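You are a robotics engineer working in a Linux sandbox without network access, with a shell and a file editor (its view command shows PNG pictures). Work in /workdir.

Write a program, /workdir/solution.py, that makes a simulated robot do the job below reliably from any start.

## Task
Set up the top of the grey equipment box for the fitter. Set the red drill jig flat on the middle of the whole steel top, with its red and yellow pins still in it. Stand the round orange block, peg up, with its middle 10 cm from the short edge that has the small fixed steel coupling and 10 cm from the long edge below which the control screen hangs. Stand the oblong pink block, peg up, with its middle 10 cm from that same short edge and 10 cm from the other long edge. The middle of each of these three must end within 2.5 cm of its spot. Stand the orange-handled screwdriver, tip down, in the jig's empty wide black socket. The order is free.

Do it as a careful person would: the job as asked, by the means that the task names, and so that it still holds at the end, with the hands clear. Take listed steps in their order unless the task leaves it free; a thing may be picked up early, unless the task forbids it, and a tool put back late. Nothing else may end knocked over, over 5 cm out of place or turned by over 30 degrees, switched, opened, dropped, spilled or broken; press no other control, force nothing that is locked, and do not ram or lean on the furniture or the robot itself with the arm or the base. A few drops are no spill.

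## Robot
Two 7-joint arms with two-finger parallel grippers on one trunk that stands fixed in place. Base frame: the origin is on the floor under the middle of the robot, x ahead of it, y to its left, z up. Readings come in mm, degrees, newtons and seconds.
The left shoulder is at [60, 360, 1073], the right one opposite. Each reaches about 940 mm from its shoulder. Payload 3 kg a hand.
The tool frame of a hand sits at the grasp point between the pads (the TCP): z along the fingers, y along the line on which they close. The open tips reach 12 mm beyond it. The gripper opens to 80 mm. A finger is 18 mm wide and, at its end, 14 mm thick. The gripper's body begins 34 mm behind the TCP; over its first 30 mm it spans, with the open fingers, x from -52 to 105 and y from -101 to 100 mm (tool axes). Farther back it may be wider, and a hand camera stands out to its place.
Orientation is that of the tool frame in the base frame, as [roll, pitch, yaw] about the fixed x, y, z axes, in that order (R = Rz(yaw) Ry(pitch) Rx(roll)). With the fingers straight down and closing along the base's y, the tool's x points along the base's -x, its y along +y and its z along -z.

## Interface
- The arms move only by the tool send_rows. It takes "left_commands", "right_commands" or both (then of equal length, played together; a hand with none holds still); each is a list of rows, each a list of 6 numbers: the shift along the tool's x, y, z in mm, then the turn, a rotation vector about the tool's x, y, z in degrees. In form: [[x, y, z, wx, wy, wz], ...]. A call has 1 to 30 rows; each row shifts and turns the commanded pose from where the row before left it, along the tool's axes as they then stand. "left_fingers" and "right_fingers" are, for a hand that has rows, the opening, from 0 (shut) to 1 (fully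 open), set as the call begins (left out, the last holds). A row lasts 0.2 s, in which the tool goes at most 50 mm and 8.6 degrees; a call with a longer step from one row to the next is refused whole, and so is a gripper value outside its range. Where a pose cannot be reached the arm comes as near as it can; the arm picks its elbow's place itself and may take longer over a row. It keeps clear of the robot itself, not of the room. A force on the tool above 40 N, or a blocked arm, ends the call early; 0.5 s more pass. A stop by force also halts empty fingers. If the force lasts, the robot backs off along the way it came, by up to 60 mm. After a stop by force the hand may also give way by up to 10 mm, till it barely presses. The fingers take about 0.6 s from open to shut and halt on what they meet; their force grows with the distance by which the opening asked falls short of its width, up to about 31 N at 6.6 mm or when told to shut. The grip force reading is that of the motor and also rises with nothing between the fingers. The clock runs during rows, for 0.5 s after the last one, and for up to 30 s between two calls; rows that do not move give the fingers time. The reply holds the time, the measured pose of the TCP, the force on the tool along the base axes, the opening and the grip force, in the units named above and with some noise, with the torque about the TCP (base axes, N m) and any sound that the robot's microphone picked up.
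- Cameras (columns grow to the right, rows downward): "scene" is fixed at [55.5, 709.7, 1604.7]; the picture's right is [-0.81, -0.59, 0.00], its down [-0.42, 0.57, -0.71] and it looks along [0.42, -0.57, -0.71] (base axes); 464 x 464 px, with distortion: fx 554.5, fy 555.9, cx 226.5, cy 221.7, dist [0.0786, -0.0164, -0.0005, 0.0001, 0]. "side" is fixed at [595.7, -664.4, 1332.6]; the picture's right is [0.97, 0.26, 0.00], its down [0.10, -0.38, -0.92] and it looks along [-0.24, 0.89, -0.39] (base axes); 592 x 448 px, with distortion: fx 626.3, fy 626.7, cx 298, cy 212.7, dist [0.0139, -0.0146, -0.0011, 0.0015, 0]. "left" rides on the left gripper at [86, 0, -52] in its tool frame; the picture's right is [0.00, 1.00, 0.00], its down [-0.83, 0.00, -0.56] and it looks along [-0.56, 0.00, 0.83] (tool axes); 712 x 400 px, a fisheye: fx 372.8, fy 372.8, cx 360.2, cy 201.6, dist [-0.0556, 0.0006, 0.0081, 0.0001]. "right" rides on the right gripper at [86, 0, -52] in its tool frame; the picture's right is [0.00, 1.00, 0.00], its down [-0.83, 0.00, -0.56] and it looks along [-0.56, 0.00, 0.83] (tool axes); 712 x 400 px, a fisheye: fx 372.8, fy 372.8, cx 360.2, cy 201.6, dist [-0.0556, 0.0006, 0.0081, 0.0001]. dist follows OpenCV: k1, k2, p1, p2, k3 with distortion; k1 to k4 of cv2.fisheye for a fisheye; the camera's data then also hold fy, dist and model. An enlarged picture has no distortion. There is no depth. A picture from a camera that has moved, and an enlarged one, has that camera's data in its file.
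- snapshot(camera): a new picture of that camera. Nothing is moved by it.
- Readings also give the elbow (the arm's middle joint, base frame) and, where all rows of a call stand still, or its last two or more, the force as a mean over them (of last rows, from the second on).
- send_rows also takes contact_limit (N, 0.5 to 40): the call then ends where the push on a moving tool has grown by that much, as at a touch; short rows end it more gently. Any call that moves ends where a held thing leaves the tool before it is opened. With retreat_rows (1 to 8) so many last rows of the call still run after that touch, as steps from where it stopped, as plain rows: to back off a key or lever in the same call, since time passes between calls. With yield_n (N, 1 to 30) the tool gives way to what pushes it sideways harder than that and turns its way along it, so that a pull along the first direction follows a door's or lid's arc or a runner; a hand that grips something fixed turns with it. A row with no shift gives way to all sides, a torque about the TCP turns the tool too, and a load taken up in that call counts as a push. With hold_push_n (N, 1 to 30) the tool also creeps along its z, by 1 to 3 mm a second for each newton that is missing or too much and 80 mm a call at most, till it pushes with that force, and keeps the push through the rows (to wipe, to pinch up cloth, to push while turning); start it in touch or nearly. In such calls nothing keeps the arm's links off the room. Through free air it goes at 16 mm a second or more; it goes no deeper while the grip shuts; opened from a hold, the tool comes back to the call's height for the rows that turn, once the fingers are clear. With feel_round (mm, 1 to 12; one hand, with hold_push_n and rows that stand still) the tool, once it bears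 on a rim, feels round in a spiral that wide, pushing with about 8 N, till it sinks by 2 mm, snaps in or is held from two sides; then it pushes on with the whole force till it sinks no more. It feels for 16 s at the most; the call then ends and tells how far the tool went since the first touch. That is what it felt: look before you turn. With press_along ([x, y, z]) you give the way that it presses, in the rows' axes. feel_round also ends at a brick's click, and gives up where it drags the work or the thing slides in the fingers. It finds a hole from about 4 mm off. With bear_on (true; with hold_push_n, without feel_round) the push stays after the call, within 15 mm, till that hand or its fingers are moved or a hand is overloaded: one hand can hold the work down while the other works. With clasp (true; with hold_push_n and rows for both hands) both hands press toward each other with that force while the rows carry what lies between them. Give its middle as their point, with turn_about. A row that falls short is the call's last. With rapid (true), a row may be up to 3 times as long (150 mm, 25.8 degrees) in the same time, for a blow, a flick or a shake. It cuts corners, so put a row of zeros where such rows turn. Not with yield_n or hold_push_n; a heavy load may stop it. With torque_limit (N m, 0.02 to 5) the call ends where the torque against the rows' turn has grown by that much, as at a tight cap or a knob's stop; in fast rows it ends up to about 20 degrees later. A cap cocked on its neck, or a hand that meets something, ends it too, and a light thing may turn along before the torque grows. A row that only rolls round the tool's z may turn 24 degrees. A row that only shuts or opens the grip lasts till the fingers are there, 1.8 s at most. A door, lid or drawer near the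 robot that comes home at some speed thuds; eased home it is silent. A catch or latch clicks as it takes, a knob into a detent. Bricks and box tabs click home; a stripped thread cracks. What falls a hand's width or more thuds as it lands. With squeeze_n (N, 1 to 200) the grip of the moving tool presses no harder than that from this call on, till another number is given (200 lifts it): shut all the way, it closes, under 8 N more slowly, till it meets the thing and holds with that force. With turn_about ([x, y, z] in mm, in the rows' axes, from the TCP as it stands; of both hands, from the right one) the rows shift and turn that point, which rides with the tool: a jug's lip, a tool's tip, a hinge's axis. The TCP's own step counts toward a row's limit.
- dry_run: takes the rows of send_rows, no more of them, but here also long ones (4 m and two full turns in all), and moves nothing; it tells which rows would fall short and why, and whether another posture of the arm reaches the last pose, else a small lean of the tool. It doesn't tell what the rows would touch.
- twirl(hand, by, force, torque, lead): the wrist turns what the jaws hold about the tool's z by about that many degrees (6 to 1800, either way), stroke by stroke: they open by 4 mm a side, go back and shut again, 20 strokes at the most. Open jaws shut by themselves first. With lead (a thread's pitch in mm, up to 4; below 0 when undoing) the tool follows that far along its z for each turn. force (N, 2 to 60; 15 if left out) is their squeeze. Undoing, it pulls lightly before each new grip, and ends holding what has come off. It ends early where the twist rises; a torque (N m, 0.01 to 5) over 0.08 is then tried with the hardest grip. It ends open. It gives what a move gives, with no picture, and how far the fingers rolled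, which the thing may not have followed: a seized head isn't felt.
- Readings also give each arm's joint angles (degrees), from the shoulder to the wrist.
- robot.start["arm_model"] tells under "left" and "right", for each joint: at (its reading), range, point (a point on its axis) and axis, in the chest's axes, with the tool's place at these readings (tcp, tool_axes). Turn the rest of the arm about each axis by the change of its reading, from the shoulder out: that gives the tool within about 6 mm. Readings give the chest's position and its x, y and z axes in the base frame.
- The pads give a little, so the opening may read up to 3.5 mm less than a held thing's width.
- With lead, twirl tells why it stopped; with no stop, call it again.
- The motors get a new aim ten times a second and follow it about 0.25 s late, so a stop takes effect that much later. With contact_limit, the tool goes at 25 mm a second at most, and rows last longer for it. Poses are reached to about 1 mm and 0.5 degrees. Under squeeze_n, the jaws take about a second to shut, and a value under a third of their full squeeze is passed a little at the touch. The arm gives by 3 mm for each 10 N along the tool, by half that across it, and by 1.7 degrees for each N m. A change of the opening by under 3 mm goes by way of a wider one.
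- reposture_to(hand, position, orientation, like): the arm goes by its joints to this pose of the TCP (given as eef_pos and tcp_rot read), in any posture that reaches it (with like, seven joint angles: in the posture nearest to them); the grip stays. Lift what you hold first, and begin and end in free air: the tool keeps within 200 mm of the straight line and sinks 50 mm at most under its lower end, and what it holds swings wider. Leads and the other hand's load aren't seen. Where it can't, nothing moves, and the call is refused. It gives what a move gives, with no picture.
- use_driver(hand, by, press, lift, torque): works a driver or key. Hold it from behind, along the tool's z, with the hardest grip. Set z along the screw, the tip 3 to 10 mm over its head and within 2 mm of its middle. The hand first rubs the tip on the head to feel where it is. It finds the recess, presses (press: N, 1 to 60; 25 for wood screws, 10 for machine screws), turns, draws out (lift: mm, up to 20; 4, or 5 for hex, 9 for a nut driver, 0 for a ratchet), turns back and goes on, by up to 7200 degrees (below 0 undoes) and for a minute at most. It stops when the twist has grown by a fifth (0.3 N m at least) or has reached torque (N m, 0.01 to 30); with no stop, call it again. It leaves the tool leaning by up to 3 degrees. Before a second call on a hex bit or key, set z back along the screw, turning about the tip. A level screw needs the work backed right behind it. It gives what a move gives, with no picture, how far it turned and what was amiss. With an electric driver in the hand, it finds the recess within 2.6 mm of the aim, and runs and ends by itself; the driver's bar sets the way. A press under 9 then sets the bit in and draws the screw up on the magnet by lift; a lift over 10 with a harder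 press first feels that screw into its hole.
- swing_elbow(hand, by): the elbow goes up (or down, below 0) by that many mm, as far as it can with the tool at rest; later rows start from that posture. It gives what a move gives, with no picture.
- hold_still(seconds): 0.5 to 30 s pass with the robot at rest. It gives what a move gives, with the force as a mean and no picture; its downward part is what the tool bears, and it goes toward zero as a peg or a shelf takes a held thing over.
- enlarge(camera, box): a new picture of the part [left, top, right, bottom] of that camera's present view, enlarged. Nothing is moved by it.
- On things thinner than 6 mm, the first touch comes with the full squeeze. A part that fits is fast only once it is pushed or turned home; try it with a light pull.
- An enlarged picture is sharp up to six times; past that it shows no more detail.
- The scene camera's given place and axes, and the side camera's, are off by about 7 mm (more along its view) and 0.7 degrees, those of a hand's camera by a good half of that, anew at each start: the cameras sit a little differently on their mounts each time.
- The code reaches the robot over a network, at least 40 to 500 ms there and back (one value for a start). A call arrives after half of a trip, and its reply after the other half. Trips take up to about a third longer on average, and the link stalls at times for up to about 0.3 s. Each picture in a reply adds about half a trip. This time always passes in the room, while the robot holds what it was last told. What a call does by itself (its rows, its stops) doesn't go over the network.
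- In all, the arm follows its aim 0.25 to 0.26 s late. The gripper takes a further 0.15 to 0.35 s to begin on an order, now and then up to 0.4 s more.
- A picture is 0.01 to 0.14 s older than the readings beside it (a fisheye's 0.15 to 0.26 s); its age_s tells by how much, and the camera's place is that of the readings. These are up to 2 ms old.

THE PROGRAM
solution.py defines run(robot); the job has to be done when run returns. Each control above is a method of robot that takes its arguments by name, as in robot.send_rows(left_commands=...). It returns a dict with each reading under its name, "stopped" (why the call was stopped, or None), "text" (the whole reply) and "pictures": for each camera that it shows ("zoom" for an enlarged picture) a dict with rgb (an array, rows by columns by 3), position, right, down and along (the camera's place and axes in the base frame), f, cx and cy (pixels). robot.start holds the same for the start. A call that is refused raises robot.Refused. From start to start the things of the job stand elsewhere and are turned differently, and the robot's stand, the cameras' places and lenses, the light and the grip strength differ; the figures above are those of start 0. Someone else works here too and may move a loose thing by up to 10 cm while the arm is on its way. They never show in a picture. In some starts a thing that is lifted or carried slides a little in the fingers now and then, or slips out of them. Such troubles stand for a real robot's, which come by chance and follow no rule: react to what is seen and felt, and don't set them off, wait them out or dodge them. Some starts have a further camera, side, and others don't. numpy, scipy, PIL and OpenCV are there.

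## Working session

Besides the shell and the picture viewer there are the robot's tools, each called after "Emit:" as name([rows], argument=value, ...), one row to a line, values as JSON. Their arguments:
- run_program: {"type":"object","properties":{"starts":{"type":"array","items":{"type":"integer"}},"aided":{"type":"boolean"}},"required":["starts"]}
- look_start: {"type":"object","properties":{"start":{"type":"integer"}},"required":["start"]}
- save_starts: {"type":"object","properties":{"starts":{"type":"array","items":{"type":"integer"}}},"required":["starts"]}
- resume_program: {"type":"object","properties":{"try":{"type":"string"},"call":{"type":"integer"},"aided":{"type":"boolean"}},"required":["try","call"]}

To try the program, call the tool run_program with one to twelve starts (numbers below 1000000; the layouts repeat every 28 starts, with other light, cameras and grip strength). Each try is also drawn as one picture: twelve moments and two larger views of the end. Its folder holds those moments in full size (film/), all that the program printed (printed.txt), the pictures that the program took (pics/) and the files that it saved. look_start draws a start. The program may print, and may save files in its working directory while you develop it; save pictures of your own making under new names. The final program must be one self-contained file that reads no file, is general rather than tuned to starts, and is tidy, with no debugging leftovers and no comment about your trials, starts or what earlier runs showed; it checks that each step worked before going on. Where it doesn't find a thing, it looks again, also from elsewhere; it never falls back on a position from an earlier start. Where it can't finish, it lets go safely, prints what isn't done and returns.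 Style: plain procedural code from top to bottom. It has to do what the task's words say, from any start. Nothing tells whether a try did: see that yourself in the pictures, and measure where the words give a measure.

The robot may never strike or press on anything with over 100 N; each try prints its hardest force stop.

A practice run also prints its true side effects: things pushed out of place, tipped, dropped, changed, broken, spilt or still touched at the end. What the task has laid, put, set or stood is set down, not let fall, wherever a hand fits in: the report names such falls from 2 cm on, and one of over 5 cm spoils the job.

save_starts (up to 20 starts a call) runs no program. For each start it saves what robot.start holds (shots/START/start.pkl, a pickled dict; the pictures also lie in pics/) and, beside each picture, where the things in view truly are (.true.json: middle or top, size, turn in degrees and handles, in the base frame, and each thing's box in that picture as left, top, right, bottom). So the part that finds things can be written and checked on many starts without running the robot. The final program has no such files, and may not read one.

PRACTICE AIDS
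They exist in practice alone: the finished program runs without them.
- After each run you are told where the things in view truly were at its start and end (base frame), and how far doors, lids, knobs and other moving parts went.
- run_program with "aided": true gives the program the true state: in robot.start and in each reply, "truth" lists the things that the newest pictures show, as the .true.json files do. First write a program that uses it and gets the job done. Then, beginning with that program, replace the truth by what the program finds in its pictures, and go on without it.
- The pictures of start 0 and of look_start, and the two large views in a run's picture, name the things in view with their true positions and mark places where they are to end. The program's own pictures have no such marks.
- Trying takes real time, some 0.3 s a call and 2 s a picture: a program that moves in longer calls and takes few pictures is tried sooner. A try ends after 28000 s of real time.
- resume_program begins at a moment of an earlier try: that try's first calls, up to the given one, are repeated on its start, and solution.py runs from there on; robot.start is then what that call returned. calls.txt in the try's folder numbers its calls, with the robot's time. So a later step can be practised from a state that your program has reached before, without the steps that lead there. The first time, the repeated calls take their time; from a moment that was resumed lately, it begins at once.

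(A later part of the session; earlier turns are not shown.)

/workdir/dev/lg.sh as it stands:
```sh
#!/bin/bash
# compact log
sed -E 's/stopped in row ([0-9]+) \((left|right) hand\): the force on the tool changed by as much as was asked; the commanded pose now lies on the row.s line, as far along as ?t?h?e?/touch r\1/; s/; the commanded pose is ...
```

```bash
cd /workdir; dev/lg.sh 034 230
```

```text
[55s/87] survey True jig [0.3 -0.7] oblong [0.7 -1.1] round [0.4 -0.7] driver [0.6 0.1 0.9] packs [3.6 -0.8] height 866.9 pads [array([0.6, -0.7, -0.7]), array([-0.2, -0.4, -0.8])] top [507. 91.8 866.9] -0.0
[55s/88] PLAN round right h-16 t-10 at[333.9 359.2 923.2] c25 lift9 turn0 to[382.5 -152.3]
[96s/115] look 10 ['round'] True jig:0.82/72 oblong:0.78/39 round:0.93/136 driver:0.70/95 packs:0.85/62 | jig [0.3 -0.7] oblong [0.7 -1.1] round [-0.3 -0.2] driver [0.6 0.1 0.9] packs [3.6 -0.8]
[108s/122] reach True [0.8 -0.2 1.5] [0.2 0.3 0. ]
[110s/124] fingers right 0 -> 75.4 43.7 [-0.2, 0.4, -0.7]
[111s/127] gripcheck 11 round [0. 0. 0.] [0. -0. -0.] ['0.74/68'] round [-0.3 -0.2]
[116s/131] stop right touch r5 [332.7 317.3 932.6] [0.1, -0.3, 0.1] [-0.08, -0.03, 0.01] 74.7
[117s/132] BACK_OFF round [332.9 316.8 933.3] -> [332.3 313.2 933.2] 74.7 round [1.5 -0.6] jig [0.3 -0.7] [331.0, 314.0, 908.0]
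[118s/133] stop right touch r3 [332.6 313.6 932.7] [0.4, 0.0, 0.3] [0.09, -0.05, 0.04] 74.7
[120s/135] fingers right 80.0 -> 79.8 0.1 [-0.3, 0.5, -0.3]
[123s/139] look 12 ['round'] True jig:0.82/72 oblong:0.78/39 round:0.93/135 driver:0.68/107 packs:0.80/86 | jig [0.3 -0.7] oblong [0.7 -1.1] round [-0.1 -0.2] driver [0.6 0.1 0.9] packs [3.6 -0.8]
[123s/140] PLAN round right h2 t0 at[331.9 313.8 919.2] c22 lift9 turn-0 to[382. -152.2]
[128s/146] look 13 ['round'] True jig:0.83/78 oblong:0.78/39 round:0.93/133 driver:0.85/55 packs:0.90/105 | jig [0.3 -0.7] oblong [0.7 -1.1] round [-0.2 -0.2] driver [0.6 0.1 0.9] packs [3.6 -0.8]
[139s/152] reach True [-0.3 0.6 -0.5] [0. 0. 0.2]
[141s/154] fingers right 0 -> 75.6 44.1 [0.8, 0.1, -0.3]
[142s/156] gripcheck 14 round [0. 0. 0.] [0. 0. -0.] ['0.88/70'] round [-0.2 -0.2]
[169s/183] stop right touch r8 [381.2 -153.5 919.4] [0.6, -0.3, -1.7] [0.01, -0.02, 0.02] 75.6
[170s/184] fingers right 80.0 -> 79.9 0.1 [-0.2, 0.1, 0.5]
[174s/189] look 15 ['round'] True jig:0.87/109 oblong:0.78/39 round:0.89/135 driver:0.81/118 packs:0.86/85 | jig [0.3 -0.7] oblong [0.7 -1.1] round [0.1 -0.7] driver [0.6 0.1 0.9] packs [3.6 -0.8]
[174s/190] PLAN jig left h-135 t0 at[617.3 139.3 910.5] c22 lift9 turn0 to[507. 91.8]
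[185s/200] look 16 ['jig'] True jig:0.96/355 oblong:0.00/0 round:0.78/35 driver:0.84/66 packs:0.73/27 | jig [1.3 -0.8] oblong [0.7 -1.1] round [0.1 -0.7] driver [0.6 0.1 0.9] packs [3.6 -0.8]
[197s/207] reach True [-0.8 -0.4 0.2] [-0.1 0.2 0. ]
[198s/210] fingers left 0 -> 26.3 43.9 [-1.6, 2.3, -0.1]
[200s/213] gripcheck 17 jig [0. 0. 0.] [-0. 0. -0.] ['0.90/264'] jig [-0.7 0.2]
[201s/215] follow True left [0.8 0.1 4.2] [-0.4 -0.4 -0. ] [16.7, 20.2, 5.1, 115.9, -2.8, 43.8, -111.6] 
[210s/226] stop left touch r12 [508.3 90.2 910.2] [-0.5, 0.8, -8.5] [-0.2, -0.14, -0.03] 26.3
[212s/228] fingers left 50.3 -> 50.6 0.2 [0.0, -0.7, 0.7]
[216s/233] look 18 ['jig'] True jig:0.97/365 oblong:0.33/5 round:0.78/35 driver:0.88/113 packs:0.57/13 | jig [1.4 -0.9] oblong [0.7 -1.1] round [0.1 -0.7] driver [0.6 0.1 0.9] packs [3.6 -0.8]
[216s/234] PLAN oblong left h1 t0 at[672.7 363.9 915.2] c16 lift9 turn0 to[632. -152.2]
[225s/242] look 19 ['oblong'] True jig:0.84/63 oblong:0.86/155 round:0.78/35 driver:0.78/48 packs:0.81/42 | jig [1.4 -0.9] oblong [-0. -0.6] round [0.1 -0.7] driver [0.6 0.1 0.9] packs [3.6 -0.8]
[237s/251] reach True [-0.1 0.7 -0.2] [-0.3 0.1 -0.3]
[239s/254] fingers left 0 -> 70.0 43.9 [-1.2, 0.2, 1.3]
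[240s/257] gripcheck 20 oblong [0. 0. 0.] [-0. 0. -0.] ['0.85/55'] oblong [0.1 0.3]
[267s/290] stop left touch r8 [632.9 -151.8 914.6] [-0.3, -1.1, -2.7] [-0.01, 0.02, 0.0] 70.0
[268s/291] fingers left 80.0 -> 80.0 0.1 [0.2, 0.5, 0.1]
[272s/297] look 21 ['oblong'] True jig:0.87/82 oblong:0.94/192 round:0.78/35 driver:0.78/48 packs:0.79/42 | jig [1.4 -0.9] oblong [-0. -1.] round [0.1 -0.7] driver [0.6 0.1 0.9] packs [3.6 -0.8]
[272s/301] plan_stand 23
[272s/301] PLAN driver left h-90 t-27 at[357.6 66.4 884.9] c23 az-130 lev27 camDN
[283s/312] look 22 ['driver'] True jig:0.96/262 oblong:0.78/45 round:0.78/35 driver:0.92/226 packs:0.64/18 | jig [1.4 -0.9] oblong [-0. -1.] round [0.1 -0.7] driver [0.8 -0.7 0.9] packs [3.6 -0.8]
[295s/321] stop left touch r7 [358.8 65.2 901.2] [0.3, -0.3, 0.8] [0.01, -0.02, 0.0] 44.0
[297s/323] reach False [0.8 0.5 -93.2] [-0.2 0.1 -0.1]
[297s/323] pick gave up
[297s/327] plan_stand 23
[297s/327] PLAN driver right h90 t20 at[357.8 66. 885. ] c23 az-10 lev20 camUP
[310s/340] look 23 ['driver'] True jig:0.94/218 oblong:0.46/25 round:0.00/3 driver:0.01/223>0.91/174 packs:0.92/124 | jig [1.4 -0.9] oblong [-0. -1.] round [0.1 -0.7] driver [1.4 0.3 0.9] packs [3.6 -0.8]
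[310s/340] pick gave up
[310s/340] plan_stand None
[310s/343] PLAN jig left h-135 t0 at[509.4 89.1 910.5] c24 lift9 turn0 to[549.4 89.1]
[325s/356] look 24 ['jig'] True jig:0.97/359 oblong:0.64/85>0.64/85 round:0.78/35 driver:0.90/135 packs:0.57/13 | jig [1.2 -0.8] oblong [-0. -1.] round [0.1 -0.7] driver [1.4 0.3 0.9] packs [3.6 -0.8]
[336s/364] reach True [0.5 0.1 -0.3] [0.1 0.1 -0.1]
[338s/366] fingers left 0 -> 26.7 44.1 [-0.1, 2.6, 0.3]
[339s/370] gripcheck 25 jig [0. 0. 0.] [-0. -0. 0.] ['0.87/265'] jig [0.2 0.3]
[341s/372] follow True left [0.6 0.8 4.7] [-0.4 -0.4 0.1] [21.5, 9.6, 9.7, 132.1, -2.6, 38.6, -102.3] 
[343s/375] follow True left [-0.7 -0.4 -5.2] [0.4 0.2 -0.1] [20.2, 13.5, 8.9, 124.8, -2.8, 41.6, -104.0] 
[346s/380] stop left touch r11 [550.5 87.4 910.6] [-0.2, -0.8, -10.3] [0.02, 0.01, 0.05] 26.7
[348s/381] fingers left 50.7 -> 50.8 0.0 [0.8, 0.5, 0.6]
[351s/386] look 26 ['jig'] True jig:0.97/362 oblong:0.78/99 round:0.78/35 driver:0.88/107 packs:0.64/18 | jig [1. -0.4] oblong [-0. -1.] round [0.1 -0.7] driver [1.4 0.3 0.9] packs [3.6 -0.8]
[351s/388] PLAN driver left h-90 t0 at[401.6 13.1 885.2] c11 lift9 turn0 to[361.6 -6.9]
[360s/396] look 27 ['driver'] True jig:0.93/161 oblong:0.86/59 round:0.70/46 driver:0.91/217 packs:0.41/7 | jig [1. -0.4] oblong [-0. -1.] round [0.1 -0.7] driver [1.1 -0.8 0.9] packs [3.6 -0.8]
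[373s/406] reach True [0.2 -0.1 1. ] [0.1 0.2 -0. ]
[375s/407] fingers left 0 -> 29.0 43.5 [0.0, 0.1, 0.3]
[376s/410] gripcheck 28 driver [0. 0. 0.] [0. -0. -0.] ['0.89/101'] driver [-0.9 -0.8 0.9]
[382s/416] stop left touch r7 [362.7 -7.8 884. ] [-0.2, -0.1, -2.3] [0.02, 0.02, -0.01] 29.0
[384s/418] fingers left 53.0 -> 52.9 0.1 [-0.4, 0.4, 0.4]
[388s/423] look 29 ['driver'] True jig:0.91/130 oblong:0.78/69 round:0.75/53 driver:0.90/208 packs:0.62/16 | jig [1. -0.4] oblong [-0. -1.] round [0.1 -0.7] driver [0.4 0. 0.9] packs [3.6 -0.8]
[388s/424] PLAN jig right h136 t0 at[552. 86.6 910.5] c21 lift9 turn-0 to[507. 91.8]
[400s/435] look 30 ['jig'] True jig:0.96/332 oblong:0.00/0 round:0.50/20 driver:0.84/129 packs:0.91/117 | jig [0.2 1.9] oblong [-0. -1.] round [0.1 -0.7] driver [0.4 0. 0.9] packs [3.6 -0.8]
[412s/443] reach True [-0.1 1.2 0.8] [-0.4 -0. -0.2]
[414s/445] fingers right 0 -> 26.8 43.9 [0.7, 1.1, 1.1]
[415s/448] gripcheck 31 jig [0. 0. 0.] [-0. -0. 0.] ['0.95/188'] jig [0.1 0.9]
[418s/453] stop right touch r3 [540.5 86.4 918.6] [-0.1, 0.8, 0.2] [0.0, -0.02, 0.01] 27.3
[419s/455] BACK_OFF jig [540.7 86.8 919.4] -> [537. 86.4 918.7] 20.9 jig [0. 1.7] jig [0. 1.7] [537.0, 86.0, 887.0]
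[421s/456] fingers right 46.0 -> 45.7 0.0 [0.3, 0.4, -0.2]
[424s/462] look 32 ['jig'] True jig:0.96/332 oblong:0.00/0 round:0.55/19 driver:0.84/131 packs:0.92/124 | jig [0.3 2. ] oblong [-0. -1.] round [0.1 -0.7] driver [0.4 0. 0.9] packs [3.6 -0.8]
[424s/462] PLAN jig left h-44 t0 at[536.3 88. 910.5] c21 lift1 turn-0 to[507. 91.8]
[437s/473] look 33 ['jig'] True jig:0.97/360 oblong:0.82/45 round:0.79/65 driver:0.91/114 packs:0.62/16 | jig [0.5 -0.2] oblong [-0. -1.] round [0.1 -0.7] driver [0.4 0. 0.9] packs [3.6 -0.8]
[449s/481] reach True [0.4 1.3 1. ] [0.1 -0.1 0.1]
[450s/484] fingers left 0 -> 27.1 44.0 [0.5, -1.0, 0.1]
[452s/487] gripcheck 34 jig [0. 0. 0.] [-0. 0. -0.] ['0.91/262'] jig [0.5 -0.2]
[457s/495] stop left touch r1 [506.5 91. 909.6] [-1.4, 1.1, 0.0] [0.08, -0.04, 0.09] 27.0
[459s/497] fingers left 51.0 -> 50.8 0.0 [0.0, 0.0, -0.2]
[463s/502] look 35 ['jig'] True jig:0.97/360 oblong:0.82/45 round:0.80/74 driver:0.90/172 packs:0.55/12 | jig [0.6 -0.6] oblong [-0. -1.] round [0.1 -0.7] driver [0.4 0. 0.9] packs [3.6 -0.8]
[463s/506] plan_stand 20
[463s/506] PLAN driver left h-89 t-27 at[363.6 -8.6 884.9] c20 az-129 lev27 camDN
[473s/516] look 36 ['driver'] True jig:0.94/170 oblong:0.61/44 round:0.78/35 driver:0.93/221 packs:0.62/16 | jig [0.6 -0.6] oblong [-0. -1.] round [0.1 -0.7] driver [0.5 -0.2 0.9] packs [3.6 -0.8]
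[483s/524] reach True [-0. 0.1 -0.2] [0. -0. -0.1]
[485s/526] fingers left 0 -> 29.5 44.1 [0.0, 0.8, 0.1]
[486s/537] look 37 ['driver'] True jig:0.89/286 oblong:0.57/13 round:0.89/79 driver:0.83/217 packs:0.62/24 | jig [0.6 -0.6] oblong [-0. -1.] round [0.1 -0.7] driver [0.5 0.8 0. ] packs [1.6 -0.8]
[486s/538] plan_stand 9
[495s/553] look 38 ['driver'] True jig:0.87/163 oblong:0.73/27 round:0.84/223 driver:0.85/387 packs:0.00/0 | jig [0.6 -0.6] oblong [-0. -1.] round [0.1 -0.7] driver [0.5 -0.3 1.9] tilt90 packs [3.6 -0.8]
[495s/553] tip [-141.4 -168. 62.4] 0.23284131098037492
[495s/553] plan_stand 6
[503s/569] look 39 ['driver'] True jig:0.94/462 oblong:0.62/53 round:0.70/57 driver:0.83/401 packs:0.63/145>0.92/145 | jig [0.6 -0.6] oblong [-0. -1.] round [0.1 -0.7] driver [0.5 -1.1 2. ] tilt90 packs [3.6 -0.8]
[503s/569] tip [0.1 -1.4 58.5] 0.3156001367385417
[518s/584] stop left touch r11 [509.1 159.1 975.5] [-0.1, -0.2, 0.5] [-0.02, 0.01, -0.01] 29.5
[518s/584] seat True
[519s/585] fingers left 53.5 -> 53.3 0.1 [-0.1, -0.1, 0.5]
[528s/600] look 40 ('round', 'jig', 'oblong', 'driver') True jig:0.92/241 oblong:0.91/130 round:0.85/99 driver:0.78/179>0.79/180 packs:0.94/223 | jig [0.9 -0.6] oblong [0.3 -0.8] round [1.1 -0.8] driver [0.3 -2. 0.7] tilt94 packs 
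[528s/600] tip [0.6 -4.8 -0.2] 7.116573422316377
[533s/606] END
```

```bash
cd /workdir; cat src/f_plan.py
```

```text
# ---------------------------------------------------------------- planning

# Opening before the grip, widths read when held, weight (N), places for the middle of the pads
# with their costs, and turns about the vertical that a carry may give the thing.
GRIPS = {
    "round": {"opening": 80, "held": (72, 79), "weight": 3, "turns": (0,),
              "places": [(0, 0, 49, 0), (0, 0, 53, 6)]},
    "jig": {"opening": 46, "held": (24.3, 29.5), "weight": 12, "turns": (0, -20, 20, -45, 45),
            "places": [(0, 0, 40.3, 0)]},
    "oblong": {"opening": 80, "held": (66, 73.5), "weight": 2.5, "turns": (0, -30, 30, -60, 60, -90, 90),
               "places": [(x, 0, z, abs(x) / 3 + z - 45) for x in (0, -8, 8) for z in (45, 49, 53)]},
    "driver": {"opening": 44, "held": (23, 32), "weight": 2.5, "turns": (0, -45, 45, -90, 90),
               "places": [(0, y, 2, abs(y - 3) / 2) for y in (3, -7, 13, -20, 26)]},
}
LOAD_POINTS = {name: thing_points(name) for name in (*JOB, "room for the hand")}
# Heights of the screwdriver's tip: over the rim before it goes in; over the socket's floor with the
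# collar just clear of the rim, and once the collar is in.
TIP_HOVER, COLLAR_CLEAR, SEATED = 18.0, 12.0, 3.8


def goal(world, name):
    """A thing's pose on its spot, turned as it is now."""
    pose = world["poses"][name]
    return moved(pose, placed(world["top"], SPOTS[name]) - pose[:3, 3])


def turn_tip_down(driver):
    """The rotation vector that would bring the screwdriver upright."""
    axis = np.cross(driver[:3, 1], [0, 0, -1])
    sine = max(np.linalg.norm(axis), 1e-9)
    return axis / sine * np.degrees(np.arctan2(sine, -driver[2, 1]))


def tip_in_jig(world):
    """The screwdriver's tip measured from the floor of the socket, and the angle of its lean."""
    driver = world["poses"]["driver"]
    return placed(driver, TIP) - placed(world["poses"]["jig"], SOCKET_FLOOR), np.linalg.norm(turn_tip_down(driver))


def in_place(world, name):
    if name not in world["poses"] or name == "driver" and "jig" not in world["poses"]:
        return False
    if name == "driver":
        tip, lean = tip_in_jig(world)
        return np.linalg.norm(tip[:2]) < 13 and tip[2] < SEATED + 1 and lean < 22
    return np.linalg.norm(difference(world["poses"][name], goal(world, name))[0]) < 15


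def riders(world, name):
    """The things that move when this one is carried."""
    return [name, "driver"] if name == "jig" and in_place(world, "driver") else [name]


def is_slid(world, name):
    return name == "jig" and world["jig too heavy"]


def bystanders(world, name):
    return [(thing, pose) for thing, pose in world["poses"].items() if thing not in riders(world, name)]


def hand_gaps(world, things, poses, name):
    """Distances from the hand, open for the named thing, to things and to the top itself."""
    body, fingers = placed(poses, HAND_POINTS), placed(poses, finger_points(GRIPS[name]["opening"]))
    lowest = np.minimum(body[..., 2].min(-1), fingers[..., 2].min(-1))
    return np.concatenate([gaps(things, body), gaps(things, fingers, SHAPES[name][0]),
                           np.minimum(lowest - world["height"] + 1, FAR)[None]])


def strain(room):
    """Cost of working that near to a joint's limit."""
    return np.where(room > 3, 80 / np.clip(room, 3, 30), np.inf)


def grasp_options(world, name):
    """For each hand the poses in which it can grip a thing, with joint angles and costs."""
    pose, places = world["poses"][name], np.array(GRIPS[name]["places"])
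    headings = {"oblong": (0, 180), "driver": (-90, 90)}.get(name, range(0, 360, 15))
    place, headings, tilts = combinations(range(len(places)), headings, (0, -10, 10, -20, 20, -27, 27))
    grasps = (frame(placed(pose, places[place, :3])) @ hand_down(azimuth(pose[:3, 1]) - 90 + headings, tilts)
              @ frame([0, 0, -PAD_MIDDLE]))
    distances = hand_gaps(world, world["poses"].items(), grasps, name)
    costs = crowding(distances) + places[place, 3] + 0.2 * np.abs(tilts) * (name != "driver")
    for failed in world["failed grasps"]:
        shift, spin = difference(failed, grasps)
        costs += 15 * (np.linalg.norm(shift, axis=1) < 20) * (np.linalg.norm(spin, axis=1) < 14)
    grasps, costs = grasps[distances.min(0) > 0.5], costs[distances.min(0) > 0.5]
    options = {}
    for hand in HANDS if len(grasps) else ():
        joints, room = inverse(world["arms"][hand], grasps)
        room = np.minimum(room, inverse(world["arms"][hand], above(world, hand, grasps)[0], joints, 12)[1])
        if (room > 3).any():
            options[hand] = grasps[room > 3], joints[room > 3], (costs + strain(room))[room > 3]
    return options


def top_grid(world, anchor, spacing):
    """Places in a square grid through anchor that lie on the top."""
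    line = np.arange(-720, 721, spacing)
    grid = anchor + combinations(line, line, [0]).T @ world["top"][:3, :3].T
    return grid[inside_top(world["top"], grid) > min(40, inside_top(world["top"], anchor) - 1)]


def route(world, name, hand, grasp, shift, turn, joints, end_joints):
    """The lowest way to carry a gripped thing round the others: poses of the hand and the cost, or None."""
    pose = world["poses"][name]
    start = pose[:3, 3]
    cells = np.vstack([start, start + shift, top_grid(world, start, 16)]) - start
    gone, left = np.linalg.norm(cells, axis=1), np.linalg.norm(cells - shift, axis=1)
    share = (gone / (gone + left + 1e-6))[:, None]

    def carried(shifts, shares):
        return frame(start + shifts, upward(turn) * shares) @ frame(-start)

    moves = carried(cells, share)
    room = inverse(world["arms"][hand], moves @ grasp, joints + (end_joints - joints) * share, 15)[1]
    load = np.vstack([placed(pose, LOAD_POINTS[name]), placed(grasp, np.vstack([HAND_POINTS, finger_points(80)]))])
    pairs = cKDTree(cells).query_pairs(24, output_type="ndarray")
    lengths = np.linalg.norm(cells[pairs[:, 0]] - cells[pairs[:, 1]], axis=1) + 1
    near_rim = np.maximum(70 - inside_top(world["top"], start + cells), 0) / 15
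    lifts = (1,) if is_slid(world, name) else (9, 21, 35, 51, 68, 100)
    for lift in lifts:
        low = load[load[:, 2] + lift < skyline(world) + FAR] + upward(lift)
        distances = gaps(bystanders(world, name), placed(moves, low))
        least = distances.min(0)
        needed = np.minimum(5, np.minimum(least[0] - 1 + gone / 12, least[1] - 1 + left / 12))
        costs = np.where(least >= needed, crowding(distances) + strain(room) + near_rim, np.inf)
        weights = lengths * costs[pairs].mean(1)
        usable = np.isfinite(weights)
        graph = coo_matrix((weights[usable], pairs[usable].T), (len(cells),) * 2)
        totals, previous = csgraph.dijkstra(graph, False, 1, True)
        if np.isfinite(totals[0]):
            way = [0]
            while way[-1] != 1:
                way.append(previous[way[-1]])
            way = np.c_[cells, share][way]
            way[1:-1] = (way[:-2] + way[1:-1] + way[2:]) / 3
            return carried(way[:, :3] + upward(lift), way[:, 3:]) @ grasp, 0.6 * (lift - lifts[0]) + totals[0] / 600
    return None


def plan_carry(world, name, options, spots, spot_costs):
    """The best way to move a thing to one of the spots, or None."""
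    pose, candidates = world["poses"][name], []
    for hand, (grasps, joints, costs) in options.items():
        grip, spot, turn = combinations(range(len(grasps)), range(len(spots)), GRIPS[name]["turns"])
        moves = frame(spots[spot], upward(turn)) @ frame(-pose[:3, 3])
        ends = moves @ grasps[grip]
        end_joints, room = inverse(world["arms"][hand], ends, joints[grip], 22)
        totals = costs[grip] + spot_costs[spot] + strain(room) + 0.06 * np.abs(turn)
        best = np.argsort(totals)[:min(200, (room > 3).sum())]
        if len(best):
            others = bystanders(world, name)
            distances = np.concatenate([hand_gaps(world, others, ends[best], name)[:-1],
                                        gaps(others, placed(moves[best] @ pose, LOAD_POINTS[name]))])
            totals = totals[best] + crowding(distances)
            shifts = spots[spot] - pose[:3, 3]
            candidates += [(total, hand, grasps[grip[i]], shifts[i], turn[i], joints[grip[i]], end_joints[i])
                           for total, i, gap in zip(totals, best, distances.min(0)) if gap > 2]
    candidates.sort(key=lambda candidate: candidate[0])
    plan, tried = None, []
    for total, hand, grasp, shift, turn, joints, end_joints in candidates:
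        if len(tried) == 8 or plan and total > plan["cost"] - 8:
            break
        if all(np.abs(np.r_[joints, end_joints] - earlier).max() > 9 for earlier in tried):
            tried.append(np.r_[joints, end_joints])
            found = route(world, name, hand, grasp, shift, turn, joints, end_joints)
            if found and (not plan or total + found[1] < plan["cost"]):
                plan = {"name": name, "hand": hand, "grasp": grasp, "joints": joints,
                        "way": found[0], "cost": total + found[1]}
    return plan


def claims(world, name):
    """What a thing must keep clear of: the others, and the room to grip the screwdriver while it lies."""
    things = bystanders(world, name)
    if name != "driver" and "driver" in world["poses"] and not in_place(world, "driver"):
        things.append(("room for the hand", world["poses"]["driver"]))
    return things


def plan_aside(world, name, options):
    """Move a thing to a free place that both arms reach well and that is nobody else's spot."""
    pose = world["poses"][name]
    spots = top_grid(world, pose[:3, 3], 20)
    spots[:, 2] = world["height"] + HANDLE_RADIUS * (name == "driver")
    things = claims(world, name)
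    things += [(thing, goal(world, thing)) for thing in SPOTS if thing != name and thing in world["poses"]]
    points = np.vstack([LOAD_POINTS[name], *[LOAD_POINTS["room for the hand"]] * (name == "driver")])
    distances = gaps(things, placed(moved(pose, spots - pose[:3, 3]), points))
    reach = np.max([np.linalg.norm((spots - arm["point"][0])[:, :2], axis=1) for arm in world["arms"].values()], 0)
    way = np.linalg.norm(spots - pose[:3, 3], axis=1)
    near_rim = np.maximum(80 - inside_top(world["top"], spots), 0)
    costs = crowding(distances) + np.maximum(reach - 760, 0) / 6 + near_rim / 5 + way / 50
    if name in SPOTS:
        costs += np.linalg.norm(spots - goal(world, name)[:3, 3], axis=1) / 25
    chosen = []
    for index in np.argsort(costs):
        if distances[:, index].min() > 6 and way[index] > 15 and len(chosen) < 8:
            if all(np.linalg.norm(spots[index] - spots[earlier]) > 55 for earlier in chosen):
                chosen.append(index)
    return plan_carry(world, name, options, spots[chosen], costs[chosen]) if chosen else None


def plan_stand(world, options):
    """The best way to turn the screwdriver tip down and bring it over the socket, or None."""
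    pose, jig = world["poses"]["driver"], world["poses"]["jig"]
    start, pitch = pose[:3, 3], turn_tip_down(pose)
    hover = placed(jig, SOCKET_RIM) + upward(TIP_HOVER + TIP[1])
    seated = placed(jig, SOCKET_FLOOR) + upward(TIP[1])
    first_turns = (0, -40, 40, -80, 80) if np.linalg.norm(pitch) > 45 else (0,)
    for lift, extra in (22, 0), (60, 0), (100, 50):
        raised = np.r_[start[:2], max(start[2], world["height"] + HANDLE_RADIUS + lift)]
        upright = np.r_[start[:2], hover[2] + extra]
        shares = np.linspace(0, 1, 7)
        turning, crossing = np.linspace(raised, upright, 7), np.linspace(upright, hover + upward(extra), 7)
        places = np.vstack([turning, crossing, hover, seated])
        plan = None
        for hand, (grasps, joints, costs) in options.items():
            grip, first, second = combinations(range(len(grasps)), first_turns, range(-90, 91, 30))
            pitches = np.outer(np.r_[shares, [1] * 9], pitch)
            yaws = np.outer(first, np.r_[shares, [1] * 9]) + np.outer(second, np.r_[[0] * 7, shares, 1, 1])
            moves = frame(places, upward(yaws)) @ frame(spin=pitches) @ frame(-start)
            ways, angles = moves @ grasps[grip, None], joints[grip]
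            ways = np.concatenate([ways, drawn_back(ways[:, -1:])], 1)
            alive, least_room = np.arange(len(grip)), np.full(len(grip), 90.0)
            for step in range(ways.shape[1]):
                if len(alive):
                    new_angles, room = inverse(world["arms"][hand], ways[alive, step], angles[alive], 10)
                    smooth = np.abs(new_angles - angles[alive]).max(1) < 40
                    angles[alive] = new_angles
                    least_room[alive] = np.minimum(least_room[alive], np.where(smooth, room, -1))
                    alive = alive[least_room[alive] > 3]
            level = np.degrees(np.arcsin(-ways[:, -1, 2, 2]))
            tip_hidden = ways[:, -1, 2, 0] > 0
            totals = costs[grip] + 2 * strain(least_room) + 0.05 * (np.abs(first) + np.abs(second))
            totals += 0.4 * (27 - level) + 3 * tip_hidden
            best = np.argsort(totals)[:min(60, len(alive))]
            if not len(best):
                continue
            others = bystanders(world, "driver")
            load = placed(moves[best, :-1] @ pose, LOAD_POINTS["driver"])
            distances = np.vstack([hand_gaps(world, others, ways[best], "driver").min(-1), gaps(others, load).min(-1),
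                                   np.minimum(load[..., 2].min((1, 2)) - world["height"], FAR)])
            totals = np.where(distances.min(0) > 5, totals[best] + crowding(distances), np.inf)
            if totals.min() < (plan["cost"] if plan else np.inf):
                index = best[totals.argmin()]
                plan = {"name": "driver", "hand": hand, "grasp": grasps[grip[index]], "joints": joints[grip[index]],
                        "turning": ways[index, :7], "crossing": ways[index, 7:-2], "cost": totals.min()}
        if plan:
            return plan
    return None


def in_the_way(world, name):
    """The loose things that take up a thing's spot or, for the screwdriver, the room to grip it."""
    if name == "driver":
        points = placed(world["poses"][name], LOAD_POINTS["room for the hand"])
    else:
        points = placed(goal(world, name), LOAD_POINTS[name])
    things = [thing for thing, pose in claims(world, name) if gaps([(thing, pose)], points).min() < 3]
    return [thing for thing in JOB if thing in things or thing == "driver" and "room for the hand" in things]


def next_plan(world, open_jobs):
    """Move a thing to its spot if that can be done; else move one aside, to make room or to pass it on."""
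    names = [name for name in open_jobs if name in SPOTS] or ["driver"] * ("jig" not in world["unsure"])
    aside = []
    for name in names:
        plan, blockers = None, in_the_way(world, name)
        if name == "driver":
            plan = plan_stand(world, grasp_options(world, name))
        elif not blockers:
            plan = plan_carry(world, name, grasp_options(world, name), goal(world, name)[None, :3, 3], np.zeros(1))
        if plan:
            return plan
        aside += [*blockers, name]
    for name in dict.fromkeys(aside):
        plan = name not in world["unsure"] and plan_aside(world, name, grasp_options(world, name))
        if plan:
            return plan
    return None
```

```bash
cd /workdir; cat > solution.py <<'E'
def run(robot):
    s = robot.start
    print(s.get("stopped"))
    for k in ("clock", "left_eef_pos", "left_tcp_rot", "left_ft_force", "left_torque", "left_width", "left_gripper_force"):
        print(k, s.get(k))
E
```

```text
(no output)
```

Emit:
resume_program(try="033_start389", call=104)

```text
start 389: the program ran to its end; ended at 203 s after 0 calls; force stops 0; side effects: block nest is still touched; picture: runs/035_start389/film.png
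truly, at the start (base frame, mm): drill jig middle [617.0, 140.0, 887.0], turned 0.0 degrees; equipment box top top [507.0, 40.0, 866.0], turned 0.0 degrees; round locating nest middle [333.0, 360.0, 907.0], turned 0.0 degrees; oblong locating nest middle [672.0, 365.0, 907.0], turned 1.0 degrees; torque driver middle [357.0, 90.0, 879.0], turned 0.0 degrees; jig's bush socket top [617.0, 205.0, 867.0], turned 0.0 degrees; sealed kit pack middle [498.0, 355.0, 906.0], turned 1.0 degrees; coupling dust cap middle [503.0, -215.0, 909.0], turned 0.0 degrees; red locating pin middle [617.0, 75.0, 919.0], turned 0.0 degrees; sealed kit pack middle [496.0, 355.0, 879.0], turned 0.0 degrees; yellow locating pin middle [617.0, 140.0, 911.0], turned 0.0 degrees
truly, at the end (base frame, mm): drill jig middle [509.0, 94.0, 887.0], turned 0.0 degrees; equipment box top top [507.0, 40.0, 866.0], turned 0.0 degrees; round locating nest middle [384.0, -151.0, 907.0], turned 0.0 degrees; oblong locating nest middle [684.0, 356.0, 907.0], turned 0.0 degrees; torque driver middle [357.0, 90.0, 879.0], turned 0.0 degrees; jig's bush socket top [508.0, 159.0, 867.0], turned 0.0 degrees; sealed kit pack middle [498.0, 355.0, 906.0], turned 1.0 degrees; sealed kit pack middle [496.0, 355.0, 879.0], turned 0.0 degrees; yellow locating pin middle [509.0, 94.0, 911.0], turned 0.0 degrees; red locating pin middle [509.0, 29.0, 919.0], turned 0.0 degrees; equipment box door middle [721.0, 172.0, 569.0], turned to 0.0 degrees (shut 0.0, open 110.0); coupling dust cap middle [503.0, -215.0, 909.0], turned 0.0 degrees
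truly, parts that move: pendant power switch turns from 0 (shut) to 90 (open) degrees: 90 at the start, 90 to 90 on the way, 90 at the end; pendant stop button slides from 0 (shut) to 5 (open) mm: 0 at the start, 0 to 0 on the way, 0 at the end; emergency stop button slides from 0 (shut) to 6 (open) mm: 0 at the start, 0 to 0 on the way, 0 at the end; equipment box isolator turns from 0 (shut) to 90 (open) degrees: 90 at the start, 90 to 90 on the way, 90 at the end; equipment box door turns from 0 (shut) to 110 (open) degrees: 0 at the start, 0 to 0 on the way, 0 at the end
stopped in row 3 (left hand): the force on the tool changed by as much as was asked; the commanded pose now lies on the row's line, as far along as the tool got
clock 202.5
left_eef_pos [685.6, 356.2, 924.1]
left_tcp_rot [179.9, 0.2, -179.6]
left_ft_force [1.0, -1.7, 4.6]
left_torque [0.21, 0.2, -0.02]
left_width 69.9
left_gripper_force 44.0
```

Emit:
resume_program(try="033_start389", call=107)

```text
start 389: the program ran to its end; ended at 206 s after 0 calls; force stops 0; side effects: none; picture: runs/036_start389/film.png
truly, at the start (base frame, mm): drill jig middle [617.0, 140.0, 887.0], turned 0.0 degrees; equipment box top top [507.0, 40.0, 866.0], turned 0.0 degrees; round locating nest middle [333.0, 360.0, 907.0], turned 0.0 degrees; oblong locating nest middle [672.0, 365.0, 907.0], turned 1.0 degrees; torque driver middle [357.0, 90.0, 879.0], turned 0.0 degrees; jig's bush socket top [617.0, 205.0, 867.0], turned 0.0 degrees; sealed kit pack middle [498.0, 355.0, 906.0], turned 1.0 degrees; coupling dust cap middle [503.0, -215.0, 909.0], turned 0.0 degrees; red locating pin middle [617.0, 75.0, 919.0], turned 0.0 degrees; sealed kit pack middle [496.0, 355.0,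 879.0], turned 0.0 degrees; yellow locating pin middle [617.0, 140.0, 911.0], turned 0.0 degrees
truly, at the end (base frame, mm): drill jig middle [509.0, 94.0, 887.0], turned 0.0 degrees; equipment box top top [507.0, 40.0, 866.0], turned 0.0 degrees; round locating nest middle [384.0, -151.0, 907.0], turned 0.0 degrees; oblong locating nest middle [681.0, 360.0, 907.0], turned 0.0 degrees; torque driver middle [357.0, 90.0, 879.0], turned 0.0 degrees; jig's bush socket top [508.0, 159.0, 867.0], turned 0.0 degrees; sealed kit pack middle [498.0, 355.0, 906.0], turned 1.0 degrees; sealed kit pack middle [496.0, 355.0, 879.0], turned 0.0 degrees; yellow locating pin middle [509.0, 94.0, 911.0], turned 0.0 degrees; red locating pin middle [509.0, 29.0, 919.0], turned 0.0 degrees; equipment box door middle [721.0, 172.0, 569.0], turned to 0.0 degrees (shut 0.0, open 110.0); coupling dust cap middle [503.0, -215.0, 909.0], turned 0.0 degrees
truly, parts that move: equipment box door turns from 0 (shut) to 110 (open) degrees: 0 at the start, 0 to 0 on the way, 0 at the end
None
clock 205.8
left_eef_pos [681.0, 359.9, 924.2]
left_tcp_rot [179.9, 0.2, -179.6]
left_ft_force [0.5, -0.8, 0.7]
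left_torque [0.02, 0.0, 0.0]
left_width 80.0
left_gripper_force 0.0
```

Emit:
resume_program(try="033_start389", call=200)

```text
start 389: the program ran to its end; ended at 341 s after 0 calls; force stops 0; side effects: none; picture: runs/037_start389/film.png
truly, at the start (base frame, mm): drill jig middle [617.0, 140.0, 887.0], turned 0.0 degrees; equipment box top top [507.0, 40.0, 866.0], turned 0.0 degrees; round locating nest middle [333.0, 360.0, 907.0], turned 0.0 degrees; oblong locating nest middle [672.0, 365.0, 907.0], turned 1.0 degrees; torque driver middle [357.0, 90.0, 879.0], turned 0.0 degrees; jig's bush socket top [617.0, 205.0, 867.0], turned 0.0 degrees; sealed kit pack middle [498.0, 355.0, 906.0], turned 1.0 degrees; coupling dust cap middle [503.0, -215.0, 909.0], turned 0.0 degrees; red locating pin middle [617.0, 75.0, 919.0], turned 0.0 degrees; sealed kit pack middle [496.0, 355.0, 879.0], turned 0.0 degrees; yellow locating pin middle [617.0, 140.0, 911.0], turned 0.0 degrees
truly, at the end (base frame, mm): drill jig middle [509.0, 94.0, 887.0], turned 0.0 degrees; equipment box top top [507.0, 40.0, 866.0], turned 0.0 degrees; round locating nest middle [384.0, -151.0, 907.0], turned 0.0 degrees; oblong locating nest middle [627.0, -153.0, 907.0], turned 0.0 degrees; torque driver middle [509.0, 157.0, 951.0], turned -40.0 degrees; jig's bush socket top [508.0, 159.0, 867.0], turned 0.0 degrees; coupling dust cap middle [503.0, -215.0, 909.0], turned 0.0 degrees; sealed kit pack middle [498.0, 355.0, 906.0], turned 1.0 degrees; sealed kit pack middle [496.0, 355.0, 879.0], turned 0.0 degrees
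truly, parts that move: equipment box door turns from 0 (shut) to 110 (open) degrees: 0 at the start, 0 to 0 on the way, 0 at the end; emergency stop button slides from 0 (shut) to 6 (open) mm: 0 at the start, 0 to 0 on the way, 0 at the end; equipment box isolator turns from 0 (shut) to 90 (open) degrees: 90 at the start, 90 to 90 on the way, 90 at the end; antenna turns from 0 (shut) to 180 (open) degrees: 0 at the start, 0 to 0 on the way, 0 at the end; pendant stop button slides from 0 (shut) to 5 (open) mm: 0 at the start, 0 to 0 on the way, 0 at the end; pendant power switch turns from 0 (shut) to 90 (open) degrees: 90 at the start, 90 to 90 on the way, 90 at the end
None
clock 341.1
left_eef_pos [421.3, 540.4, 1265.9]
left_tcp_rot [-179.9, 19.9, 101.0]
left_ft_force [0.5, -0.8, 0.7]
left_torque [0.02, 0.01, -0.01]
left_width 53.5
left_gripper_force 0.0
```

Emit:
resume_program(try="033_start389", call=79)

```text
start 389: the program ran to its end; ended at 171 s after 0 calls; force stops 0; side effects: short pin is still touched; picture: runs/038_start389/film.png
truly, at the start (base frame, mm): drill jig middle [617.0, 140.0, 887.0], turned 0.0 degrees; equipment box top top [507.0, 40.0, 866.0], turned 0.0 degrees; round locating nest middle [333.0, 360.0, 907.0], turned 0.0 degrees; oblong locating nest middle [672.0, 365.0, 907.0], turned 1.0 degrees; torque driver middle [357.0, 90.0, 879.0], turned 0.0 degrees; jig's bush socket top [617.0, 205.0, 867.0], turned 0.0 degrees; sealed kit pack middle [498.0, 355.0, 906.0], turned 1.0 degrees; coupling dust cap middle [503.0, -215.0, 909.0], turned 0.0 degrees; red locating pin middle [617.0, 75.0, 919.0], turned 0.0 degrees; sealed kit pack middle [496.0, 355.0, 879.0], turned 0.0 degrees; yellow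 locating pin middle [617.0, 140.0, 911.0], turned 0.0 degrees
truly, at the end (base frame, mm): drill jig middle [509.0, 94.0, 887.0], turned 0.0 degrees; equipment box top top [507.0, 40.0, 866.0], turned 0.0 degrees; round locating nest middle [384.0, -151.0, 907.0], turned 0.0 degrees; oblong locating nest middle [672.0, 365.0, 907.0], turned 1.0 degrees; torque driver middle [357.0, 90.0, 879.0], turned 0.0 degrees; jig's bush socket top [508.0, 159.0, 867.0], turned 0.0 degrees; yellow locating pin middle [509.0, 94.0, 919.0], turned 0.0 degrees; red locating pin middle [509.0, 29.0, 919.0], turned 0.0 degrees; sealed kit pack middle [498.0, 355.0, 906.0], turned 1.0 degrees; sealed kit pack middle [496.0, 355.0, 879.0], turned 0.0 degrees; pendant power switch middle [264.0, 150.0, 795.0], turned to 90.0 degrees (shut 0.0, open 90.0); pendant stop button middle [264.0, -30.0, 803.0], slid to 0.0 (shut 0.0, open 5.0); coupling dust cap middle [503.0, -215.0, 909.0], turned 0.0 degrees; cordless control pendant middle [261.0, 60.0, 675.0], turned -90.0 degrees; equipment box isolator middle [736.0, -135.0, 690.0], turned to 90.0 degrees (shut 0.0, open 90.0); equipment box door middle [721.0, 172.0, 569.0], turned to 0.0 degrees (shut 0.0, open 110.0)
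truly, parts that move: pendant power switch turns from 0 (shut) to 90 (open) degrees: 90 at the start, 90 to 90 on the way, 90 at the end; pendant stop button slides from 0 (shut) to 5 (open) mm: 0 at the start, 0 to 0 on the way, 0 at the end; emergency stop button slides from 0 (shut) to 6 (open) mm: 0 at the start, 0 to 0 on the way, 0 at the end; equipment box isolator turns from 0 (shut) to 90 (open) degrees: 90 at the start, 90 to 90 on the way, 90 at the end; equipment box door turns from 0 (shut) to 110 (open) degrees: 0 at the start, 0 to 0 on the way, 0 at the end
stopped in row 8 (left hand): the force on the tool changed by as much as was asked; the commanded pose now lies on the row's line, as far along as the tool got
clock 170.8
left_eef_pos [510.2, 93.0, 927.1]
left_tcp_rot [-179.9, 0.6, 134.8]
left_ft_force [-0.1, -0.3, 0.6]
left_torque [0.03, 0.02, -0.01]
left_width 20.9
left_gripper_force 44.0
```

Emit:
resume_program(try="033_start389", call=80)

```text
start 389: the program ran to its end; ended at 172 s after 0 calls; force stops 0; side effects: none; picture: runs/039_start389/film.png
truly, at the start (base frame, mm): drill jig middle [617.0, 140.0, 887.0], turned 0.0 degrees; equipment box top top [507.0, 40.0, 866.0], turned 0.0 degrees; round locating nest middle [333.0, 360.0, 907.0], turned 0.0 degrees; oblong locating nest middle [672.0, 365.0, 907.0], turned 1.0 degrees; torque driver middle [357.0, 90.0, 879.0], turned 0.0 degrees; jig's bush socket top [617.0, 205.0, 867.0], turned 0.0 degrees; sealed kit pack middle [498.0, 355.0, 906.0], turned 1.0 degrees; coupling dust cap middle [503.0, -215.0, 909.0], turned 0.0 degrees; red locating pin middle [617.0, 75.0, 919.0], turned 0.0 degrees; sealed kit pack middle [496.0, 355.0,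 879.0], turned 0.0 degrees; yellow locating pin middle [617.0, 140.0, 911.0], turned 0.0 degrees
truly, at the end (base frame, mm): drill jig middle [508.0, 94.0, 887.0], turned 0.0 degrees; equipment box top top [507.0, 40.0, 866.0], turned 0.0 degrees; round locating nest middle [384.0, -151.0, 907.0], turned 0.0 degrees; oblong locating nest middle [672.0, 365.0, 907.0], turned 1.0 degrees; torque driver middle [357.0, 90.0, 879.0], turned 0.0 degrees; jig's bush socket top [508.0, 159.0, 867.0], turned 0.0 degrees; yellow locating pin middle [508.0, 94.0, 911.0], turned 0.0 degrees; red locating pin middle [509.0, 29.0, 919.0], turned 0.0 degrees; sealed kit pack middle [498.0, 355.0, 906.0], turned 1.0 degrees; sealed kit pack middle [496.0, 355.0, 879.0], turned 0.0 degrees; pendant power switch middle [264.0, 150.0, 795.0], turned to 90.0 degrees (shut 0.0, open 90.0); pendant stop button middle [264.0, -30.0, 803.0], slid to 0.0 (shut 0.0, open 5.0); coupling dust cap middle [503.0, -215.0, 909.0], turned 0.0 degrees; cordless control pendant middle [261.0, 60.0, 675.0], turned -90.0 degrees; equipment box isolator middle [736.0, -135.0, 690.0], turned to 90.0 degrees (shut 0.0, open 90.0); equipment box door middle [721.0, 172.0, 569.0], turned to 0.0 degrees (shut 0.0, open 110.0)
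truly, parts that move: pendant power switch turns from 0 (shut) to 90 (open) degrees: 90 at the start, 90 to 90 on the way, 90 at the end; pendant stop button slides from 0 (shut) to 5 (open) mm: 0 at the start, 0 to 0 on the way, 0 at the end; equipment box isolator turns from 0 (shut) to 90 (open) degrees: 90 at the start, 90 to 90 on the way, 90 at the end; equipment box door turns from 0 (shut) to 110 (open) degrees: 0 at the start, 0 to 0 on the way, 0 at the end
None
clock 171.4
left_eef_pos [509.2, 93.3, 922.4]
left_tcp_rot [179.8, 0.3, 134.8]
left_ft_force [0.5, -0.8, 0.7]
left_torque [0.02, 0.0, 0.0]
left_width 45.9
left_gripper_force 0.1
```

Emit:
resume_program(try="033_start389", call=106)

```text
start 389: the program ran to its end; ended at 205 s after 0 calls; force stops 0; side effects: block nest is still touched; picture: runs/040_start389/film.png
truly, at the start (base frame, mm): drill jig middle [617.0, 140.0, 887.0], turned 0.0 degrees; equipment box top top [507.0, 40.0, 866.0], turned 0.0 degrees; round locating nest middle [333.0, 360.0, 907.0], turned 0.0 degrees; oblong locating nest middle [672.0, 365.0, 907.0], turned 1.0 degrees; torque driver middle [357.0, 90.0, 879.0], turned 0.0 degrees; jig's bush socket top [617.0, 205.0, 867.0], turned 0.0 degrees; sealed kit pack middle [498.0, 355.0, 906.0], turned 1.0 degrees; coupling dust cap middle [503.0, -215.0, 909.0], turned 0.0 degrees; red locating pin middle [617.0, 75.0, 919.0], turned 0.0 degrees; sealed kit pack middle [496.0, 355.0, 879.0], turned 0.0 degrees; yellow locating pin middle [617.0, 140.0, 911.0], turned 0.0 degrees
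truly, at the end (base frame, mm): drill jig middle [509.0, 94.0, 887.0], turned 0.0 degrees; equipment box top top [507.0, 40.0, 866.0], turned 0.0 degrees; round locating nest middle [384.0, -151.0, 907.0], turned 0.0 degrees; oblong locating nest middle [681.0, 360.0, 908.0], turned 0.0 degrees; torque driver middle [357.0, 90.0, 879.0], turned 0.0 degrees; jig's bush socket top [508.0, 159.0, 867.0], turned 0.0 degrees; sealed kit pack middle [498.0, 355.0, 906.0], turned 1.0 degrees; sealed kit pack middle [496.0, 355.0, 879.0], turned 0.0 degrees; yellow locating pin middle [509.0, 94.0, 911.0], turned 0.0 degrees; red locating pin middle [509.0, 29.0, 919.0], turned 0.0 degrees; equipment box door middle [721.0, 172.0, 569.0], turned to 0.0 degrees (shut 0.0, open 110.0); coupling dust cap middle [503.0, -215.0, 909.0], turned 0.0 degrees
truly, parts that move: equipment box door turns from 0 (shut) to 110 (open) degrees: 0 at the start, 0 to 0 on the way, 0 at the end
stopped in row 3 (left hand): the force on the tool changed by as much as was asked; the commanded pose now lies on the row's line, as far along as the tool got
clock 204.7
left_eef_pos [681.6, 359.8, 924.1]
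left_tcp_rot [179.9, 0.1, -179.6]
left_ft_force [0.4, -0.6, -1.3]
left_torque [0.05, -0.02, 0.0]
left_width 69.9
left_gripper_force 44.0
```

Emit:
resume_program(try="033_start389", call=187)

```text
start 389: the program ran to its end; ended at 325 s after 0 calls; force stops 0; side effects: torque driver is still touched; picture: runs/041_start389/film.png
truly, at the start (base frame, mm): drill jig middle [617.0, 140.0, 887.0], turned 0.0 degrees; equipment box top top [507.0, 40.0, 866.0], turned 0.0 degrees; round locating nest middle [333.0, 360.0, 907.0], turned 0.0 degrees; oblong locating nest middle [672.0, 365.0, 907.0], turned 1.0 degrees; torque driver middle [357.0, 90.0, 879.0], turned 0.0 degrees; jig's bush socket top [617.0, 205.0, 867.0], turned 0.0 degrees; sealed kit pack middle [498.0, 355.0, 906.0], turned 1.0 degrees; coupling dust cap middle [503.0, -215.0, 909.0], turned 0.0 degrees; red locating pin middle [617.0, 75.0, 919.0], turned 0.0 degrees; sealed kit pack middle [496.0, 355.0, 879.0], turned 0.0 degrees; yellow locating pin middle [617.0, 140.0, 911.0], turned 0.0 degrees
truly, at the end (base frame, mm): drill jig middle [509.0, 94.0, 887.0], turned 0.0 degrees; equipment box top top [507.0, 40.0, 866.0], turned 0.0 degrees; round locating nest middle [384.0, -151.0, 907.0], turned 0.0 degrees; oblong locating nest middle [627.0, -153.0, 907.0], turned 0.0 degrees; torque driver middle [510.0, 157.0, 951.0], turned -44.0 degrees; jig's bush socket top [508.0, 159.0, 867.0], turned 0.0 degrees; yellow locating pin middle [509.0, 94.0, 911.0], turned 0.0 degrees; red locating pin middle [509.0, 29.0, 919.0], turned 0.0 degrees; sealed kit pack middle [498.0, 355.0, 906.0], turned 1.0 degrees; sealed kit pack middle [496.0, 355.0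, 879.0], turned 0.0 degrees; pendant power switch middle [264.0, 150.0, 795.0], turned to 90.0 degrees (shut 0.0, open 90.0); pendant stop button middle [264.0, -30.0, 803.0], slid to 0.0 (shut 0.0, open 5.0); coupling dust cap middle [503.0, -215.0, 909.0], turned 0.0 degrees; cordless control pendant middle [261.0, 60.0, 675.0], turned -90.0 degrees
truly, parts that move: equipment box door turns from 0 (shut) to 110 (open) degrees: 0 at the start, 0 to 0 on the way, 0 at the end; emergency stop button slides from 0 (shut) to 6 (open) mm: 0 at the start, 0 to 0 on the way, 0 at the end; equipment box isolator turns from 0 (shut) to 90 (open) degrees: 90 at the start, 90 to 90 on the way, 90 at the end; antenna turns from 0 (shut) to 180 (open) degrees: 0 at the start, 0 to 0 on the way, 0 at the end; pendant stop button slides from 0 (shut) to 5 (open) mm: 0 at the start, 0 to 0 on the way, 0 at the end; pendant power switch turns from 0 (shut) to 90 (open) degrees: 90 at the start, 90 to 90 on the way, 90 at the end
stopped in row 10 (left hand): the force on the tool changed by as much as was asked; the commanded pose now lies on the row's line, as far along as the tool got
clock 324.7
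left_eef_pos [513.7, 161.3, 974.8]
left_tcp_rot [-179.2, 63.2, 50.8]
left_ft_force [0.5, -0.5, 0.5]
left_torque [0.05, 0.01, -0.01]
left_width 29.4
left_gripper_force 44.0
```

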